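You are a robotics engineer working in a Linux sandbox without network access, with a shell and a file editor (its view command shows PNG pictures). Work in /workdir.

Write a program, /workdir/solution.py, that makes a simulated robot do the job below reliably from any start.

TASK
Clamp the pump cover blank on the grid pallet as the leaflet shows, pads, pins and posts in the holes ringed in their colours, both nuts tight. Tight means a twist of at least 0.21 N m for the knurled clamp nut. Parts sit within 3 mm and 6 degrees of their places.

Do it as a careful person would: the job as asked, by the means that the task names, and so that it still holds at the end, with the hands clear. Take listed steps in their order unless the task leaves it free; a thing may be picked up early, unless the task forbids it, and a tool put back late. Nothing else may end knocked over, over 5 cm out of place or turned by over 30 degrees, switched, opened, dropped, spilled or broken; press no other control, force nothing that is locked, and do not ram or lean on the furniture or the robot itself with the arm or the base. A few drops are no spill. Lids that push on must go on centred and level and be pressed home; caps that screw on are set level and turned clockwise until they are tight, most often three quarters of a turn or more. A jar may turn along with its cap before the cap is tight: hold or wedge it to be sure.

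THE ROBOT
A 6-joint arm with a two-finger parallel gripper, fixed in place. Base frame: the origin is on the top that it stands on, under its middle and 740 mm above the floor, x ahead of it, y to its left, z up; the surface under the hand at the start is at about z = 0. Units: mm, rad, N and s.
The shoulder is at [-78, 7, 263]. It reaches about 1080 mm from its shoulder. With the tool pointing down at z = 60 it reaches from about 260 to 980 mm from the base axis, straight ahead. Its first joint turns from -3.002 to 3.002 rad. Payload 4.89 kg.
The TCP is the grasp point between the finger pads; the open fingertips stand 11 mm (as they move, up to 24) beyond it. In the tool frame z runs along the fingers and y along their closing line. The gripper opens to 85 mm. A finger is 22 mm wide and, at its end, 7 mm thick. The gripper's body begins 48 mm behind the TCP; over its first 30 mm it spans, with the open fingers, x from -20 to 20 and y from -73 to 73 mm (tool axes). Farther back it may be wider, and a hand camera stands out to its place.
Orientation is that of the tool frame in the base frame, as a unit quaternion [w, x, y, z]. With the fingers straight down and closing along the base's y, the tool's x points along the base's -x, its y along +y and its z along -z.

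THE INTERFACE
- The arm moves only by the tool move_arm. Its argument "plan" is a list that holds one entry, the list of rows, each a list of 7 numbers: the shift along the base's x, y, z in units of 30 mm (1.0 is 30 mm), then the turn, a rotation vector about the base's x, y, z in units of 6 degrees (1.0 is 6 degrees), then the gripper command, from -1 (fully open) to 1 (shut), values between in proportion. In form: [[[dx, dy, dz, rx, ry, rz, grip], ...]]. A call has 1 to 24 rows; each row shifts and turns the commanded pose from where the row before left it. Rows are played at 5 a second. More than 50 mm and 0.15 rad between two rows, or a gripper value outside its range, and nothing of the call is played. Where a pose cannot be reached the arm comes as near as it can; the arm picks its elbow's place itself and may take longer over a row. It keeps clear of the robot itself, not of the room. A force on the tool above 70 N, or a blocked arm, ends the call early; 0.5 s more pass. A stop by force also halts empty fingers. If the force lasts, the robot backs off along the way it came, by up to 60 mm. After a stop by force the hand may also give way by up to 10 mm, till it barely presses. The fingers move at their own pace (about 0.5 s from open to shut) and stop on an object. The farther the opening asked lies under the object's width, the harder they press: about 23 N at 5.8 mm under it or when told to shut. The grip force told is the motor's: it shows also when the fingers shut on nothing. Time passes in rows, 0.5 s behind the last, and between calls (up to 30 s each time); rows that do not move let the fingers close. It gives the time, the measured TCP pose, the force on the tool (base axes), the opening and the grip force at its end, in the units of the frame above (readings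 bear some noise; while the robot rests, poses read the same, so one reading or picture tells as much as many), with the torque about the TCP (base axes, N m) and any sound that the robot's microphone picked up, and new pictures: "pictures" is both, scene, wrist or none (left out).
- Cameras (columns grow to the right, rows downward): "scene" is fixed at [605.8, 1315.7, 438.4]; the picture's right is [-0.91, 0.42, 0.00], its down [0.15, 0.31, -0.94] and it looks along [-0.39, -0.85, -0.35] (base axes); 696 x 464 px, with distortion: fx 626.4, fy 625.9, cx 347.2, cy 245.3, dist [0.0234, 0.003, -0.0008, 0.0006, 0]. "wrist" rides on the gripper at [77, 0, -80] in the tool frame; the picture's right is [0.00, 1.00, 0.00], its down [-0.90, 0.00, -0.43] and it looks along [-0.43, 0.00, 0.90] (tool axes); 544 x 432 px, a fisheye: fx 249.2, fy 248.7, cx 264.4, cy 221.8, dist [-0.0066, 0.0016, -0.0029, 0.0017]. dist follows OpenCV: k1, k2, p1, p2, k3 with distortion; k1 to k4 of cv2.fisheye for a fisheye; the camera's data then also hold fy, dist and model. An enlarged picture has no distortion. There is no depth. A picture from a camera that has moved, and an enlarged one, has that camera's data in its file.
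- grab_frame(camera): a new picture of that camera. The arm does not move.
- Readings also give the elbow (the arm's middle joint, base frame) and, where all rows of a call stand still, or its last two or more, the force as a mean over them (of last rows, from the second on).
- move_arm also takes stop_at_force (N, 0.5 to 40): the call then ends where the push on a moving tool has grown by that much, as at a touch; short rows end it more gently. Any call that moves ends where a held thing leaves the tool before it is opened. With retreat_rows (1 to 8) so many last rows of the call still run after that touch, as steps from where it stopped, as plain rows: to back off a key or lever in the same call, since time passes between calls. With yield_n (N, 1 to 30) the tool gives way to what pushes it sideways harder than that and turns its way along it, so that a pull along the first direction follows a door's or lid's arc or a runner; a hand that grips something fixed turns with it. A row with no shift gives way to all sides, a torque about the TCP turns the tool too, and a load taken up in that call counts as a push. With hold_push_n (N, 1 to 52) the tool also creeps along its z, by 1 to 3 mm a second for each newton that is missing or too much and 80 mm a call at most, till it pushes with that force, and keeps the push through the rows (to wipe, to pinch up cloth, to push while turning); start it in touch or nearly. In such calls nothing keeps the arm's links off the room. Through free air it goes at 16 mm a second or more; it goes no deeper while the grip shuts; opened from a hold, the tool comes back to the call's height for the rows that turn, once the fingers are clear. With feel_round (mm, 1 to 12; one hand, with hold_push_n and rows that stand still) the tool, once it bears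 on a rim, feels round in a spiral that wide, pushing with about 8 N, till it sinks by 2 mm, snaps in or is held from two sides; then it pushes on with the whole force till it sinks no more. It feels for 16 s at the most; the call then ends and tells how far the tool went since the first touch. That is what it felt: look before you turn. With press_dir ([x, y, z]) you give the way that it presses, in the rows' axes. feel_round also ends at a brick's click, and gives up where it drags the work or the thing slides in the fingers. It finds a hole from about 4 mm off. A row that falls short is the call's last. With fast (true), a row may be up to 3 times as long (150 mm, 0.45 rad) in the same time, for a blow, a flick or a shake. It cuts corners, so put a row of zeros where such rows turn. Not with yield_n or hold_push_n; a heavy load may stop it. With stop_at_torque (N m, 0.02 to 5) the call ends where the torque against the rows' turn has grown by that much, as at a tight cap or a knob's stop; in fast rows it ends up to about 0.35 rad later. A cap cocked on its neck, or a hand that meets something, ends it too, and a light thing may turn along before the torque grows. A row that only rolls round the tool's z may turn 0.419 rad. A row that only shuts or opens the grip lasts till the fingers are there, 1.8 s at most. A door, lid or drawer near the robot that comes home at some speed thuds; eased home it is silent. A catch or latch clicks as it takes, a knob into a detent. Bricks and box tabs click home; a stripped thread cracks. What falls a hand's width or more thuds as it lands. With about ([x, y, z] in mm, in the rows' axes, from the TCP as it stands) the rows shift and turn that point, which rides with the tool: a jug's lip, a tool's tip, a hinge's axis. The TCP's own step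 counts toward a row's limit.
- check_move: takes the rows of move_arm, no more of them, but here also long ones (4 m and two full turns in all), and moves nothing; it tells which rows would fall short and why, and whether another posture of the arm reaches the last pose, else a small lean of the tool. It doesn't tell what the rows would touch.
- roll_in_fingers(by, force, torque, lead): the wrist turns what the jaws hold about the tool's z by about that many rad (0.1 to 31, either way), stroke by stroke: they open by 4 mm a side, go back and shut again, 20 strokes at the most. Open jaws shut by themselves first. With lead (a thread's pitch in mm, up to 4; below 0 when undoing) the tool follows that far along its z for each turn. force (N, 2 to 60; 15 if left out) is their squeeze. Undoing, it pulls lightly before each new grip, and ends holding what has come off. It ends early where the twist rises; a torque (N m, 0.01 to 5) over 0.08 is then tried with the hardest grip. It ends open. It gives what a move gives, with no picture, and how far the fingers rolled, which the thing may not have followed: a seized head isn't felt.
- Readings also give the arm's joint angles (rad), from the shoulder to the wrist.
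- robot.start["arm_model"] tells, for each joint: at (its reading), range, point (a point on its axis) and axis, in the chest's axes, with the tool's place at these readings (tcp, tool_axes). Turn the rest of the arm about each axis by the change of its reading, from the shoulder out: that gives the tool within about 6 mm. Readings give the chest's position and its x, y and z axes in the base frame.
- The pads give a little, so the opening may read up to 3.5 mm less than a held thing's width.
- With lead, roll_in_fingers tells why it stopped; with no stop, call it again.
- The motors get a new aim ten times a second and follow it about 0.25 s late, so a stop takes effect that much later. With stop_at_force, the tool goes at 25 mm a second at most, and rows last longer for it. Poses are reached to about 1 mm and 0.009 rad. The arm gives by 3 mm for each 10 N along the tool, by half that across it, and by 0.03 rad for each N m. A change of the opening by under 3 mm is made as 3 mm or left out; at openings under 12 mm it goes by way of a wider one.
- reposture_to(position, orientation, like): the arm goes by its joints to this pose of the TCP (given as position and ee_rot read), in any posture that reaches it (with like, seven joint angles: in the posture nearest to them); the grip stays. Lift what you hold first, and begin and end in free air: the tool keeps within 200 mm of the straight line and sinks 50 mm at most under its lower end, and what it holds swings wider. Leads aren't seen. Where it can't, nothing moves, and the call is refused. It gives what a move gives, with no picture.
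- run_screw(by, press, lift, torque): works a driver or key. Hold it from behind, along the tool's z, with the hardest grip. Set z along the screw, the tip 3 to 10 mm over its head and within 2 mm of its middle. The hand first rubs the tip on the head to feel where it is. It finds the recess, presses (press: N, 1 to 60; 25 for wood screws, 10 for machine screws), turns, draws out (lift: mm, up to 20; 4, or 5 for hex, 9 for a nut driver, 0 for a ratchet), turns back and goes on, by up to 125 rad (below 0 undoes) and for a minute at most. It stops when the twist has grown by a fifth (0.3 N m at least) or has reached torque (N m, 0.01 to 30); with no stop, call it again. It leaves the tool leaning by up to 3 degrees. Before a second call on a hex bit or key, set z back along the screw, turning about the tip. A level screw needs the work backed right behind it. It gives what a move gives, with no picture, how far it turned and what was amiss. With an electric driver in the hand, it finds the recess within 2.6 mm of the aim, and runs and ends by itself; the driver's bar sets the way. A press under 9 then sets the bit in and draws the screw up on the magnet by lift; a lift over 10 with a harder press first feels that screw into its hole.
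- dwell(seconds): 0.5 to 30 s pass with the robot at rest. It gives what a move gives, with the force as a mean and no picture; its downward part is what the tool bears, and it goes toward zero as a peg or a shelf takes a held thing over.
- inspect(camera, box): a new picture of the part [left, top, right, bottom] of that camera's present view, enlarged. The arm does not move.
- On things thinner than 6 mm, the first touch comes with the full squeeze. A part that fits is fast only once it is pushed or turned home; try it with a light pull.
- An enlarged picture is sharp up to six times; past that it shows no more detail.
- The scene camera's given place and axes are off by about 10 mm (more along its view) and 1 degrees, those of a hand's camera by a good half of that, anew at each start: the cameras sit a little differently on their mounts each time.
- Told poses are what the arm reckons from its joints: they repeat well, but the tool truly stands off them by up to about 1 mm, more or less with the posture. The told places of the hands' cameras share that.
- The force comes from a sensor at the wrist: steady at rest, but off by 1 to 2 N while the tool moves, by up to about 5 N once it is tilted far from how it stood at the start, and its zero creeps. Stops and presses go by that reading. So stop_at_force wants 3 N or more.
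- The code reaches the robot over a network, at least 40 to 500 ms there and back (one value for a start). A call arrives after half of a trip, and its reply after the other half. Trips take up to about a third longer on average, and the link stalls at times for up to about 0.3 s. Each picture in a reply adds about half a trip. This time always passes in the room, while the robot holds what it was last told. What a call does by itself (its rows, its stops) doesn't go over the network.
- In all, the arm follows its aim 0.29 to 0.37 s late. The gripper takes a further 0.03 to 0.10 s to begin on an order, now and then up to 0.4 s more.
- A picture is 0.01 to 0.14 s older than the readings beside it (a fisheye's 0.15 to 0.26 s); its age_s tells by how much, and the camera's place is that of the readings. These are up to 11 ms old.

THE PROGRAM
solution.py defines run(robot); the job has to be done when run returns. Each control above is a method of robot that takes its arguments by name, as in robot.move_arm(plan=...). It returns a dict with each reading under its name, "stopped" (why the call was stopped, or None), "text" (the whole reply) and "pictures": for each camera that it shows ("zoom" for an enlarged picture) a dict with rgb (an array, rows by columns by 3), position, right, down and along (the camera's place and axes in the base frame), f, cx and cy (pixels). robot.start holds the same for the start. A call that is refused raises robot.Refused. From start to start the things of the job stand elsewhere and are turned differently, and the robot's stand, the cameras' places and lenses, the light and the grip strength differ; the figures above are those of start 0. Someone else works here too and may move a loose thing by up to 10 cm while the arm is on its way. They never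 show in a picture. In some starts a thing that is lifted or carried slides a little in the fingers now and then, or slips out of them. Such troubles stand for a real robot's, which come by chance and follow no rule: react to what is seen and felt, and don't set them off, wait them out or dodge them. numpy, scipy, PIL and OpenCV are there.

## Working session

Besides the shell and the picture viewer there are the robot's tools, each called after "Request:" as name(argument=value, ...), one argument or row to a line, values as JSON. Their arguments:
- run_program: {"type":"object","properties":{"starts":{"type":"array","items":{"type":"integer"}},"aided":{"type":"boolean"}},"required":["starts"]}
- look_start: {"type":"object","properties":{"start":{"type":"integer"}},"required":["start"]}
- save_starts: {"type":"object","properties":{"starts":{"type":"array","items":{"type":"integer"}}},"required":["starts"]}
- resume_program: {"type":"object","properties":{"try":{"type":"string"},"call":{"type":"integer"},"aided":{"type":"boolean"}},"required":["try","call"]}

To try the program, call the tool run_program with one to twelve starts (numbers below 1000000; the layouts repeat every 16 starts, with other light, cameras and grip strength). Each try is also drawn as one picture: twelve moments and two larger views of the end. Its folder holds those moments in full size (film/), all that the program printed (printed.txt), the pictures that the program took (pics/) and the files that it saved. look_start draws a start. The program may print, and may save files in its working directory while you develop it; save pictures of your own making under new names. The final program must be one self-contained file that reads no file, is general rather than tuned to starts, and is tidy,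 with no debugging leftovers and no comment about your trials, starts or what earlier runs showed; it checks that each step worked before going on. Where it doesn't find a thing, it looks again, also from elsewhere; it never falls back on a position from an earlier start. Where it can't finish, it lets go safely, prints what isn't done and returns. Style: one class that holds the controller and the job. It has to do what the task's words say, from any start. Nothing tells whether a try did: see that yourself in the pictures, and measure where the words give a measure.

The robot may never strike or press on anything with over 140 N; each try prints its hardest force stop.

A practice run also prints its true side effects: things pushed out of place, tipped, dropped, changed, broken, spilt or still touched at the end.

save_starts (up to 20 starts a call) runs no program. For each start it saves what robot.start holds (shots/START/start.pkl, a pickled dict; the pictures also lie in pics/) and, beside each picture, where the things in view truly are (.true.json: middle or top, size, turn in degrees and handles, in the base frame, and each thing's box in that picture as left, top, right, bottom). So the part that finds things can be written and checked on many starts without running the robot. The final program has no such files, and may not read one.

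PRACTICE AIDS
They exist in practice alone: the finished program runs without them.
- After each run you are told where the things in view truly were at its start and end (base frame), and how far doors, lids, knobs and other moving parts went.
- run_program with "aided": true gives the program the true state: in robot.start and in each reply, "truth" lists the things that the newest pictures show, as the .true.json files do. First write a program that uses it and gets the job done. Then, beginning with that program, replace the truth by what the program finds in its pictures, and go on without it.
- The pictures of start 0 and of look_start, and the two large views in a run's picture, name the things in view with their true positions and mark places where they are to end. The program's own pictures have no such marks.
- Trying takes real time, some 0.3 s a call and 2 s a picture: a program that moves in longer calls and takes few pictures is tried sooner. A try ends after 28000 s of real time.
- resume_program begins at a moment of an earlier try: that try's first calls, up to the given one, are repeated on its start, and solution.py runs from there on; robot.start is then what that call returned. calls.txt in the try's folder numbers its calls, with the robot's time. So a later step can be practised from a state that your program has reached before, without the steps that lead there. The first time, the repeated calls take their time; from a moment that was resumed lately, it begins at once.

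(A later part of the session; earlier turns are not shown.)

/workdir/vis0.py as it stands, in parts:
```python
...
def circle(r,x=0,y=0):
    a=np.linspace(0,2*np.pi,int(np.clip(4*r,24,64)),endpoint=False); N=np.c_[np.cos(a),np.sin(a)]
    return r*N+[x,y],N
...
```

```bash
cd /workdir; cat vis0.py; cat cal1.py; cat meas.py; ls runs; ls shots/0 shots/0/pics
```

```text
import numpy as np, cv2
from types import SimpleNamespace as NS
from scipy.spatial.transform import Rotation as Rot
from scipy.ndimage import gaussian_filter1d
def pose(p=(0,0,0),R=np.eye(3)):
    T=np.eye(4); T[:3,:3]=R; T[:3,3]=p; return T
def turn(*v): return Rot.from_rotvec(np.ravel(v)).as_matrix()
def apply(T,P): return P@T[:3,:3].T+T[:3,3]
def circle(r,x=0,y=0):
    a=np.linspace(0,2*np.pi,int(np.clip(4*r,24,64)),endpoint=False); N=np.c_[np.cos(a),np.sin(a)]
    return r*N+[x,y],N
def polygon(corners,trim=1,gap=2.5):
    P,N=[],[]; C=np.array(corners,float)
    for a,b in zip(C,np.roll(C,-1,0)):
        L=np.linalg.norm(b-a); t=(b-a)/L; s=np.linspace(trim,L-trim,int(L/gap)+1)
        P.append(a+s[:,None]*t); N.append(np.tile([t[1],-t[0]],(len(s),1)))
    return np.vstack(P),np.vstack(N)
def blocked(solids,P,eye):
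    out=np.zeros(len(P),bool); D=eye-P; L=np.linalg.norm(D,axis=1); D/=L[:,None]
    for (Q,N),z0,z1 in solids:
        N3=np.vstack([np.c_[N,np.zeros(len(N))],[0,0,1],[0,0,-1]]); off=np.r_[(Q*N).sum(1),z1,-z0]-0.15
        gap=off-P@N3.T; rate=D@N3.T; t=gap/np.where(abs(rate)<1e-9,1e-9,rate)
        out|=np.where(rate<-1e-9,t,0).max(1).clip(0)<np.minimum(np.where(rate>=-1e-9,t,np.inf).min(1),L)
    return out
def contour(shape,eye):
    P,T=[],[]
    for (Q,N),z0,z1 in shape.solids:
        front=((eye[:2]-Q)*N).sum(1)>0
        for z,cap in ((z0,eye[2]<z0),(z1,eye[2]>z1)):
            k=front|cap; P.append(np.c_[Q[k],np.full(k.sum(),z)]); T.append(np.c_[-N[k,1],N[k,0],np.zeros(k.sum())])
        for i in np.flatnonzero(front!=np.roll(front,1)):
            if N[i]@N[i-1]>0.9:
                z=np.arange(z0+1,z1-.5,1.5); j=i if abs((eye[:2]-Q[i])@N[i])<abs((eye[:2]-Q[i-1])@N[i-1]) else i-1
                P.append(np.c_[np.tile(Q[j],(len(z),1)),z]); T.append(np.tile([0,0,1.],(len(z),1)))
    for (Q,N),z in shape.marks:
        P.append(np.c_[Q,np.full(len(Q),z)]); T.append(np.c_[-N[:,1],N[:,0],np.zeros(len(Q))])
    P,T=np.vstack(P),np.vstack(T); k=~blocked(shape.solids,P,eye)
    return P[k],T[k]
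def view(pic,he):
    u,_,vt=np.linalg.svd(np.array([pic['right'],pic['down'],pic['along']]).T)
    T=pose(pic['position'],u@vt)@pose(he[:3],turn(he[3:]))
    L=np.log(cv2.GaussianBlur(pic['rgb'].astype(np.float32),(0,0),.8)+20)
    F=np.dstack([L.mean(2),L[...,0]-L[...,1],L[...,1]-L[...,2]])
    return NS(T=T,f=pic['f'],c=np.array([pic['cx'],pic['cy']]),rgb=pic['rgb'],F=F)
def project(v,P):
    V=(P-v.T[:3,3])@v.T[:3,:3]; return v.f*V[...,:2]/V[...,2:]+v.c
def edges(v,P,T,w):
    q=project(v,P); t=project(v,P+.05*T)-q; n=np.c_[t[:,1],-t[:,0]]/np.linalg.norm(t,axis=1)[:,None]
    s=np.arange(-w-1,w+1.01,.5); X=(q[:,None]+n[:,None]*s[:,None]).astype(np.float32)
    pr=sum(cv2.remap(v.F,X[...,0]+np.float32(k*n[:,1:]),X[...,1]-np.float32(k*n[:,:1]),cv2.INTER_LINEAR,borderMode=cv2.BORDER_REPLICATE) for k in (-1.5,0,1.5))/3
    g=2*np.linalg.norm(gaussian_filter1d(pr,1.5,axis=1,order=1,mode='nearest'),axis=2)
    pk=np.zeros_like(g); pk[:,1:-1]=np.where((g[:,1:-1]>=g[:,2:])&(g[:,1:-1]>g[:,:-2]),g[:,1:-1],0)
    b=(np.sqrt(pk)*np.exp(-.5*(s/w)**2)).argmax(1).clip(1,len(s)-2); r=np.arange(len(q))
    a0,a1,a2=g[r,b-1],g[r,b],g[r,b+1]
    return q,n,s[b]+.25*np.clip((a0-a2)/(a0-2*a1+a2-1e-9),-1,1),pk[r,b]
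import pickle,numpy as np,cv2
from scipy.spatial.transform import Rotation as Rot
from scipy.optimize import least_squares
from scipy.ndimage import map_coordinates, gaussian_filter1d
from devlib import *
S=pickle.load(open('runs/007_start0/shots.pkl','rb'))[:24]
RINGS=[(-1,1,'y'),(0,1,'r'),(-3,0,'b'),(3,0,'b'),(1,0,'y'),(-1,-1,'y'),(1,-1,'r')]
def cam(p,he):
    M=np.array([p['right'],p['down'],p['along']]).T
    u,_,vt=np.linalg.svd(M); M=u@vt
    return p['position']+M@he[:3], M@Rot.from_rotvec(he[3:]).as_matrix()
def proj(p,c,M,P,fs=1):
    v=(P-c)@M; return np.stack([p['cx']+fs*p['f']*v[...,0]/v[...,2],p['cy']+fs*p['f']*v[...,1]/v[...,2]],-1)
ang=np.linspace(0,2*np.pi,32,endpoint=False); E=np.stack([np.cos(ang),np.sin(ang),0*ang],-1)
def pts(x,i,j,dr=0):
    a=x[3]; u=np.array([np.cos(a),np.sin(a),0]); v=np.array([-np.sin(a),np.cos(a),0])
    return x[:3]+i*x[4]*u+j*x[5]*v+(x[6]+dr)*E
def col(rgb,k):
    r,g,b=[rgb[...,i].astype(np.float32)+8 for i in range(3)]
    return {'y':(g-b)/(g+b),'r':(r-g)/(r+g),'b':(b-r)/(b+r)}[k]
x=np.array([178,450,20,np.pi/2,35,35,9.,0,0,0,0,0,0])
for it,w in enumerate((12,8,4,3,2,2)):
    obs=[]
    for n,s in enumerate(S):
        p=s['pic']; c,M=cam(p,x[7:13])
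        if it==0:
            best=[]
            F={k:cv2.GaussianBlur(col(p['rgb'],k),(0,0),1.5) for k in 'yrb'}
        for i,j,k in RINGS:
            q=proj(p,c,M,pts(x,i,j)); nn=proj(p,c,M,pts(x,i,j,.1))-q; nn/=np.linalg.norm(nn,axis=1)[:,None]
            if q.min()<15 or q.max()>528: continue
            F=col(p['rgb'],k)
            if it==0:
                q2=proj(p,c,M,pts(x,i,j,-1.2)); G=cv2.GaussianBlur(F,(0,0),1.5)
                D=np.stack(np.meshgrid(np.arange(-22,23),np.arange(-22,23)),-1).reshape(-1,2)
                sc=map_coordinates(G,(q2[None]+D[:,None]).T[::-1],order=1).mean(0)
                obs.append((n,i,j,q+D[sc.argmax()],nn,np.ones(32))); continue
            t=np.arange(-w,w+.01,.25)
            pr=map_coordinates(F,(q[:,None]+nn[:,None]*t[None,:,None]).transpose(2,0,1)[::-1],order=1)
            g=-gaussian_filter1d(pr,3,axis=1,order=1,mode='nearest'); b=g.argmax(1).clip(1,len(t)-2); r=np.arange(32)
            a0,a1,a2=g[r,b-1],g[r,b],g[r,b+1]; off=t[b]+.25*np.clip((a0-a2)/(2*(a0-2*a1+a2)-1e-9),-1,1)
            obs.append((n,i,j,q+nn*off[:,None],nn,(a1>0.4*np.median(a1))*1.))
    def res(x,per=None):
        out=[];C=[cam(s['pic'],x[7:13]+(0 if per is None else per[n])) for n,s in enumerate(S)]
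        for n,i,j,q,nn,wt in obs:
            out.append(((proj(S[n]['pic'],*C[n],pts(x,i,j))-q)*nn).sum(1)*wt)
        return np.concatenate(out)
    r=least_squares(res,x,loss='soft_l1',f_scale=.5,x_scale='jac'); x=r.x
    print(np.round(x,4),np.median(abs(r.fun)))
# per-view shift of the pallet
for n,s in enumerate(S):
    p=s['pic']; c,M=cam(p,x[7:13]); o=[o for o in obs if o[0]==n]
    f=lambda d:np.concatenate([((proj(p,c,M,pts(x+np.r_[d,np.zeros(9)],i,j))-q)*nn).sum(1)*wt for _,i,j,q,nn,wt in o])
    r=least_squares(f,np.zeros(4),loss='soft_l1',f_scale=.3)
    Mt=np.array([p['right'],p['down'],p['along']]).T
    if n==0: CR=s['R'].T@Mt
    Rt=Mt@CAM_R.T; pt=p['position']-Rt@CAM_P
    print(n,'vis',np.round(r.x[:3],2),round(r.x[3],4),'res %.2f'%np.median(abs(r.fun)),'camTCP-read',np.round(pt-s['read']['position'],2),'camTCP-cmd',np.round(pt-s['p'],2),np.round(Rot.from_matrix(Rt@s['R'].T).as_rotvec()*1000,1),np.round(Rot.from_matrix(Rt@rot(s['read']).T).as_rotvec()*1000,1))
import pickle,sys
from vis0 import *
from scipy.optimize import least_squares
np.set_printoptions(suppress=True,linewidth=200,precision=2)
S=pickle.load(open('runs/008_start0/shots.pkl','rb'))
he=np.array([-3.18,1.91,1.72,.0063,-.0021,-.0046])
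def rect(a,b,x=0,y=0,trim=1): return polygon([(x-a,y-b),(x+a,y-b),(x+a,y+b),(x-a,y+b)],trim)
def rr(a,b,x,y,r):
    P,N=rect(a,b,x,y,r); return P,N
M={
'pad':([331,452,0,0],[5,12,10,32],lambda d:NS(solids=[(circle(d[0]),0,d[1]),(circle(d[2]),d[1],d[3])],marks=[])),
'post':([287,395,0,0],[5,12,9,44,3.5,50],lambda d:NS(solids=[(circle(d[0]),0,d[1]),(circle(d[2]),d[1],d[3]),(circle(d[4]),d[3],d[5])],marks=[(circle(2),52)])),
'pin':([356,253,0,0],[5,12,8,30,4,46.5],lambda d:NS(solids=[(circle(d[0]),0,d[1]),(circle(d[2]),d[1],d[3]),(circle(d[4]),d[3],d[5])],marks=[(circle(2.5),48)])),
'blank':([278,673,0,np.radians(93)],[45,48,12,0,0,18,34,10,0,35,35,-35,4.5],lambda d:NS(solids=[(rr(d[0],d[1],0,0,8),0,d[2]),(circle(d[5],d[3],d[4]),d[2],d[6])],marks=[(circle(d[7],d[3],d[4]),d[6]),(circle(d[12],d[8],d[9]),d[2]),(circle(d[12],d[10],d[11]),d[2])])),
'arm':([206,821,0,np.radians(170)],[40,11,26,6,16,7,-28,4.8,4.5],lambda d:NS(solids=[(polygon([(-d[0],-d[1]),(d[2],-d[1]),(d[0],-d[3]),(d[0],d[3]),(d[2],d[1]),(-d[0],d[1])])  ,0,d[4])],marks=[(circle(d[7],d[5]),d[4]),(circle(d[8],d[6]),d[4])])),
'washer':([148,741,0,0],[10.5,10,5],lambda d:NS(solids=[(circle(d[0]),0,d[1])],marks=[(circle(d[2]),d[1])])),
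'nut':([48,732,0,0],[14.3,14,4.2],lambda d:NS(solids=[(circle(d[0]),0,d[1])],marks=[(circle(d[2]),d[1])])),
}
out=[]
for k,(p,d,mk) in M.items():
    V=[view(s['pic'],he) for s in S if s['tag']==k]
    if k=='arm' and len(sys.argv)>1: p[3]+=np.pi
    x=np.r_[p,d].astype(float); x0=x.copy()
    def geo(x,v):
        T=pose(x[:3],turn(0,0,x[3])); P,Tn=contour(mk(x[4:]),apply(np.linalg.inv(T),v.T[:3,3])); return apply(T,P),Tn@T[:3,:3].T
    from scipy.spatial import cKDTree
    for it,w in enumerate((14,10,8,6,4,3,3,3)):
        obs=[]
        for v in V:
            P,Tn=geo(x,v); q,n,o,g=edges(v,P,Tn,w); kk=g>.015; obs.append(((q+n*o[:,None])[kk],n[kk],P[kk],Tn[kk]))
        def res(x):
            R=[]
            for v,(e,n,P0,T0) in zip(V,obs):
                P,Tn=geo(x,v); i=cKDTree(np.c_[P,5*Tn]).query(np.c_[P0,5*T0])[1]
                q=project(v,P[i]); t=project(v,P[i]+.05*Tn[i])-q; nn=np.c_[t[:,1],-t[:,0]]/np.linalg.norm(t,axis=1)[:,None]
                R.append(((q-e)*nn).sum(1))
            return np.r_[np.concatenate(R),(x-x0)*np.r_[.01,.01,.3,.01,np.full(len(d),30 if it<2 else .05)]]
        def jac(x):
            return np.array([(res(x+h)-res(x-h))/2/h.sum() for h in np.diag(np.r_[.02,.02,.02,.0005,np.full(len(d),.02)])]).T
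        r=least_squares(res,x,jac,loss='soft_l1',f_scale=1,max_nfev=5); x=r.x
    print(k,x[:3],round(np.degrees(x[3]),1),x[4:],np.median(abs(r.fun)))
    for v in V[1:]:
        im=v.rgb[...,::-1].copy()
        for q in project(v,geo(x,v)[0]): cv2.circle(im,(int(q[0]*16),int(q[1]*16)),20,(0,255,0),-1,cv2.LINE_AA,4)
        c=project(v,x[:3]+[0,0,15]).astype(int).clip(190,354); out.append(im[c[1]-190:c[1]+190,c[0]-190:c[0]+190])
out+=[out[0]*0]*2
cv2.imwrite('t.png',np.vstack([np.hstack(out[i:i+4]) for i in range(0,16,4)]))
002_start0
003_start12
005_start0
006_start3
007_start0
008_start0
009_start0
010_start0
011_start10
shots/0:
pics
start.pkl

shots/0/pics:
000_scene.json
000_scene.png
000_scene.true.json
000_wrist.json
000_wrist.png
000_wrist.true.json
```

View /workdir/start0/pics/000_scene.png

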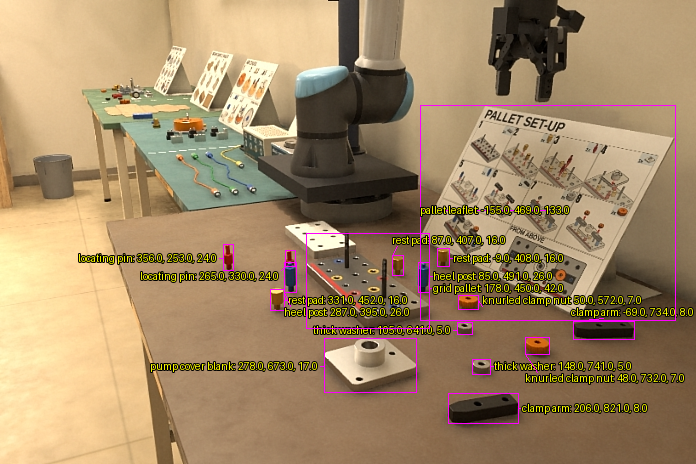

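View /workdir/start0/pics/000_wrist.png

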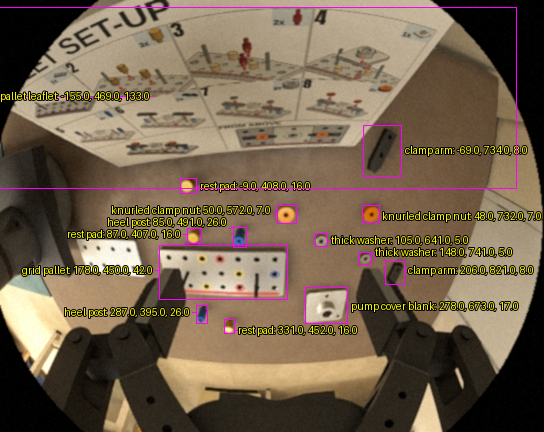

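```bash
cd /workdir; python3 - <<'E'
import json,glob,pickle,numpy as np,os
d=json.load(open('shots/0/pics/000_scene.true.json')); print(json.dumps(d)[:900])
L={}
for s in sorted(int(x) for x in os.listdir('shots')):
    st=pickle.load(open(f'shots/{s}/start.pkl','rb'))
    for c in('scene','wrist'):
        for t in json.load(open(f'shots/{s}/pics/000_{c}.true.json'))['things'] if isinstance(d,dict) else json.load(open(f'shots/{s}/pics/000_{c}.true.json')):
            k=[v for v in t.values() if isinstance(v,list) and len(v)==3][0]
            L.setdefault(s%16,{})[(t['name'],round(k[0]/8),round(k[1]/8))]=t
pickle.dump(L,open('layouts.pkl','wb'))
print([len(v) for v in L.values()])
print(st.keys())
E
```

```text
{"time_s": 0.0, "things": [{"name": "rest pad", "centre": [331.0, 452.0, 16.0], "size": [20.0, 20.0, 32.0], "yaw": 111.0, "tilt": 0, "foot_top_z": [0.0, 32.0], "box": [270, 289, 284, 310]}, {"name": "rest pad", "centre": [87.0, 407.0, 16.0], "size": [20.0, 20.0, 32.0], "yaw": 93.0, "tilt": 0, "foot_top_z": [0.0, 32.0], "box": [392, 255, 403, 275]}, {"name": "rest pad", "centre": [-9.0, 408.0, 16.0], "size": [20.0, 20.0, 32.0], "yaw": -173.0, "tilt": 0, "foot_top_z": [0.0, 32.0], "box": [437, 248, 449, 266]}, {"name": "locating pin", "centre": [356.0, 253.0, 24.0], "size": [16.0, 16.0, 48.0], "yaw": -84.0, "tilt": 0, "foot_top_z": [0.0, 48.0], "box": [223, 244, 233, 270]}, {"name": "locating pin", "centre": [265.0, 330.0, 24.0], "size": [16.0, 16.0, 48.0], "yaw": 139.0, "tilt": 0, "foot_top_z": [0.0, 48.0], "box": [285, 250, 295, 266]}, {"name": "heel post", "centre": [85.0, 491.0, 26.0],
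[16, 17, 16, 17, 17, 18, 16, 16, 17, 17, 17, 16, 17, 16, 16, 16]
dict_keys(['stopped', 'text', 'time', 'position', 'ee_rot', 'contact_force', 'moment', 'width', 'grasp_force', 'joint angles', 'elbow', 'chest position', 'chest axes', 'pictures', 'arm_model'])
```

```bash
cd /workdir; python3 - <<'E'
import pickle,numpy as np,cv2
L=pickle.load(open('layouts.pkl','rb'))
col={'rest pad':(0,200,230),'locating pin':(0,0,230),'heel post':(230,60,0),'clamp arm':(0,0,0),'thick washer':(120,120,120),'knurled clamp nut':(0,130,255)}
ims=[]
for k in range(16):
    im=np.full((450,450,3),255,np.uint8); s=.25
    f=lambda p:(int(225-p[1]*s),int(300-p[0]*s))
    cv2.rectangle(im,f((170,130)),f((-170,-190)),(90,90,90),1); cv2.circle(im,f((60,0)),int(285*s),(200,200,200),1)
    seen=[]
    for (n,_,_),t in L[k].items():
        c=np.array(t['centre']); a=np.radians(t['yaw']); R=np.array([[np.cos(a),-np.sin(a)],[np.sin(a),np.cos(a)]])
        P=[c[:2]+R@np.array([i*t['size'][0]/2,j*t['size'][1]/2]) for i,j in((1,1),(-1,1),(-1,-1),(1,-1))]
        cv2.polylines(im,[np.array([f(p) for p in P])],True,col.get(n,(0,150,0)),1 if n not in col else 2)
        if n=='grid pallet': cv2.line(im,f(c),f(c[:2]+R[:,0]*125),(0,150,0)); pc=c;pa=t['yaw']
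    cv2.putText(im,f'{k} {pc[:2]} {pa}',(5,15),0,.5,(0,0,0)); cv2.rectangle(im,(0,0),(449,449),(0,0,0)); ims.append(im)
cv2.imwrite('lay.png',np.vstack([np.hstack(ims[i:i+4]) for i in range(0,16,4)]))
E
```

```text
(no output)
```

View /workdir/lay.png

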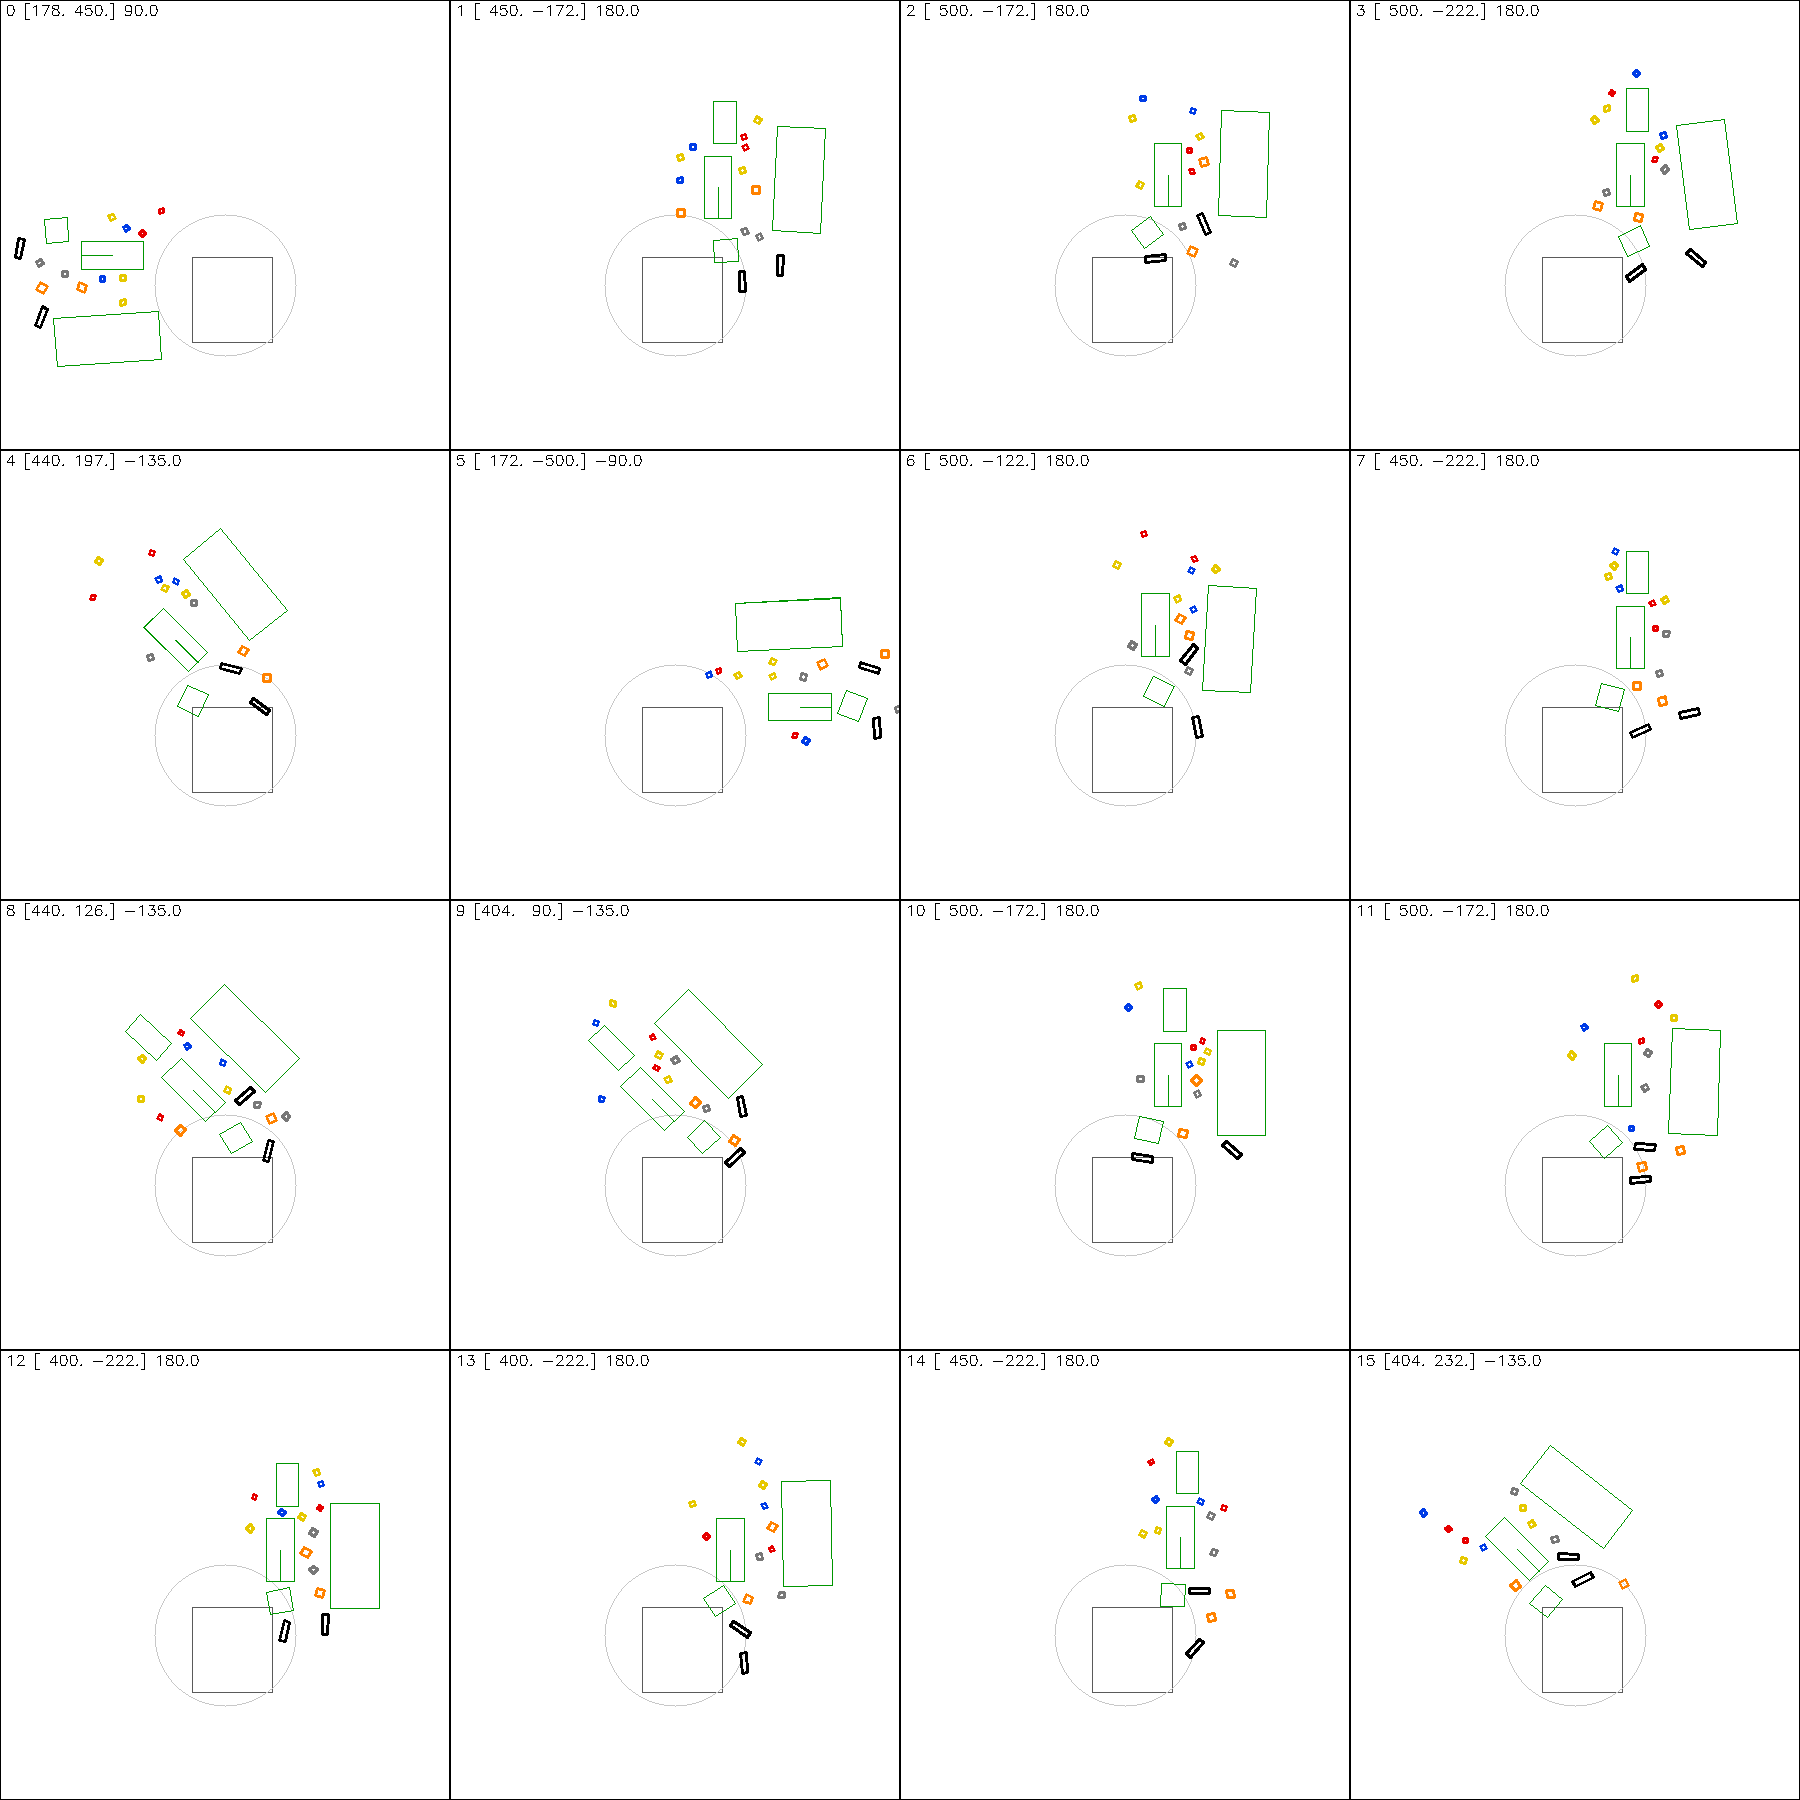

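```bash
cd /workdir; python3 - <<'E'
import pickle,numpy as np,cv2,os
L=pickle.load(open('layouts.pkl','rb'))
ims=[]
for s in sorted(int(x) for x in os.listdir('shots')):
    st=pickle.load(open(f'shots/{s}/start.pkl','rb')); p=st['pictures']['scene']
    c=np.array(p['position']);a=np.array(p['along']); X=c-a*c[2]/a[2]
    pc=[t['centre'] for k,t in L[s%16].items() if k[0]=='grid pallet'][0]
    print(s,np.round(X[:2]-pc[:2]),np.round(np.array(st['position'])-[pc[0],pc[1],0]),end=' | ')
    if 1<=s<=20: ims.append(cv2.resize(p['rgb'][...,::-1],(390,260),interpolation=cv2.INTER_AREA))
cv2.imwrite('t.png',np.vstack([np.hstack(ims[i:i+4]) for i in range(0,20,4)]))
print({k:(v if k!='rgb' else 0) for k,v in st['pictures']['wrist'].items()})
E
grep -h -o "another posture[^.]*\." -r runs/*/printed.txt | sort | uniq -c | head
```

```text
0 [ -71. -211.] [-226.   88.  329.] | 1 [-707. -370.] [-118. -181.  345.] | 2 [-204. -106.] [-290. -352.  306.] | 3 [-299. -189.] [115. 263. 261.] | 4 [-84. -42.] [ 156. -205.  256.] | 5 [139. 160.] [ 93.  64. 293.] | 6 [-349. -131.] [-156. -276.  302.] | 7 [-196.  -99.] [110. 226. 331.] | 8 [-184. -160.] [ 159. -126.  243.] | 9 [ 145. -592.] [  56. -461.  310.] | 10 [-114.  -62.] [ 52.  -0. 325.] | 11 [-162. -211.] [ -4. -75. 295.] | 12 [-260.  -70.] [202. 218. 248.] | 13 [-444. -326.] [-152. -173.  284.] | 14 [-109.   78.] [ 64.  96. 310.] | 15 [ 122. -543.] [  98. -119.  263.] | 16 [-207.  334.] [-248.   81.  319.] | 17 [-527. -159.] [126. 215. 348.] | 18 [-397. -176.] [-176. -161.  319.] | 19 [-153. -336.] [-228. -299.  348.] | 20 [ -43. -127.] [105.  10. 305.] | 21 [262. 261.] [299.  81. 310.] | 22 [-137.   -8.] [ -62. -315.  338.] | 23 [-249. -141.] [134. 368. 264.] | 24 [ -81. -325.] [127. 162. 297.] | 25 [  59. -253.] [-12. 280. 245.]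 | 26 [-212. -135.] [-237. -331.  347.] | 27 [-243. -210.] [-38.  37. 282.] | 28 [-480. -227.] [-103. -227.  302.] | 29 [-419. -168.] [101. 318. 326.] | 34 [-224.  -90.] [ 95. 355. 305.] | 40 [-100. -271.] [143. -63. 305.] | 44 [-231. -116.] [184. 263. 269.] | 50 [-530. -295.] [-188. -150.  349.] | 56 [-346. -516.] [ 105. -256.  245.] | 60 [-615. -293.] [-10. -72. 242.] | {'position': array([ 313.3, -293.4,  322.2]), 'right': array([-0.001,  1.   , -0.   ]), 'down': array([9.032e-01, 9.000e-04, 4.292e-01]), 'along': array([ 4.292e-01,  5.000e-04, -9.032e-01]), 'f': 249.2, 'cx': 264.4, 'cy': 221.8, 'fy': 248.7, 'dist': array([-0.0066,  0.0016, -0.0029,  0.0017]), 'model': 'fisheye', 'age_s': 0.252, 'rgb': 0}
      1 another posture of the arm reaches the last pose)", 'would fall short': "row 1, 2 (row 1: the arm would meet the robot's body; short by 316.
      1 another posture of the arm reaches the last pose)", 'would fall short': "row 1, 2 (row 1: the arm would meet the robot's body; short by 977.
```

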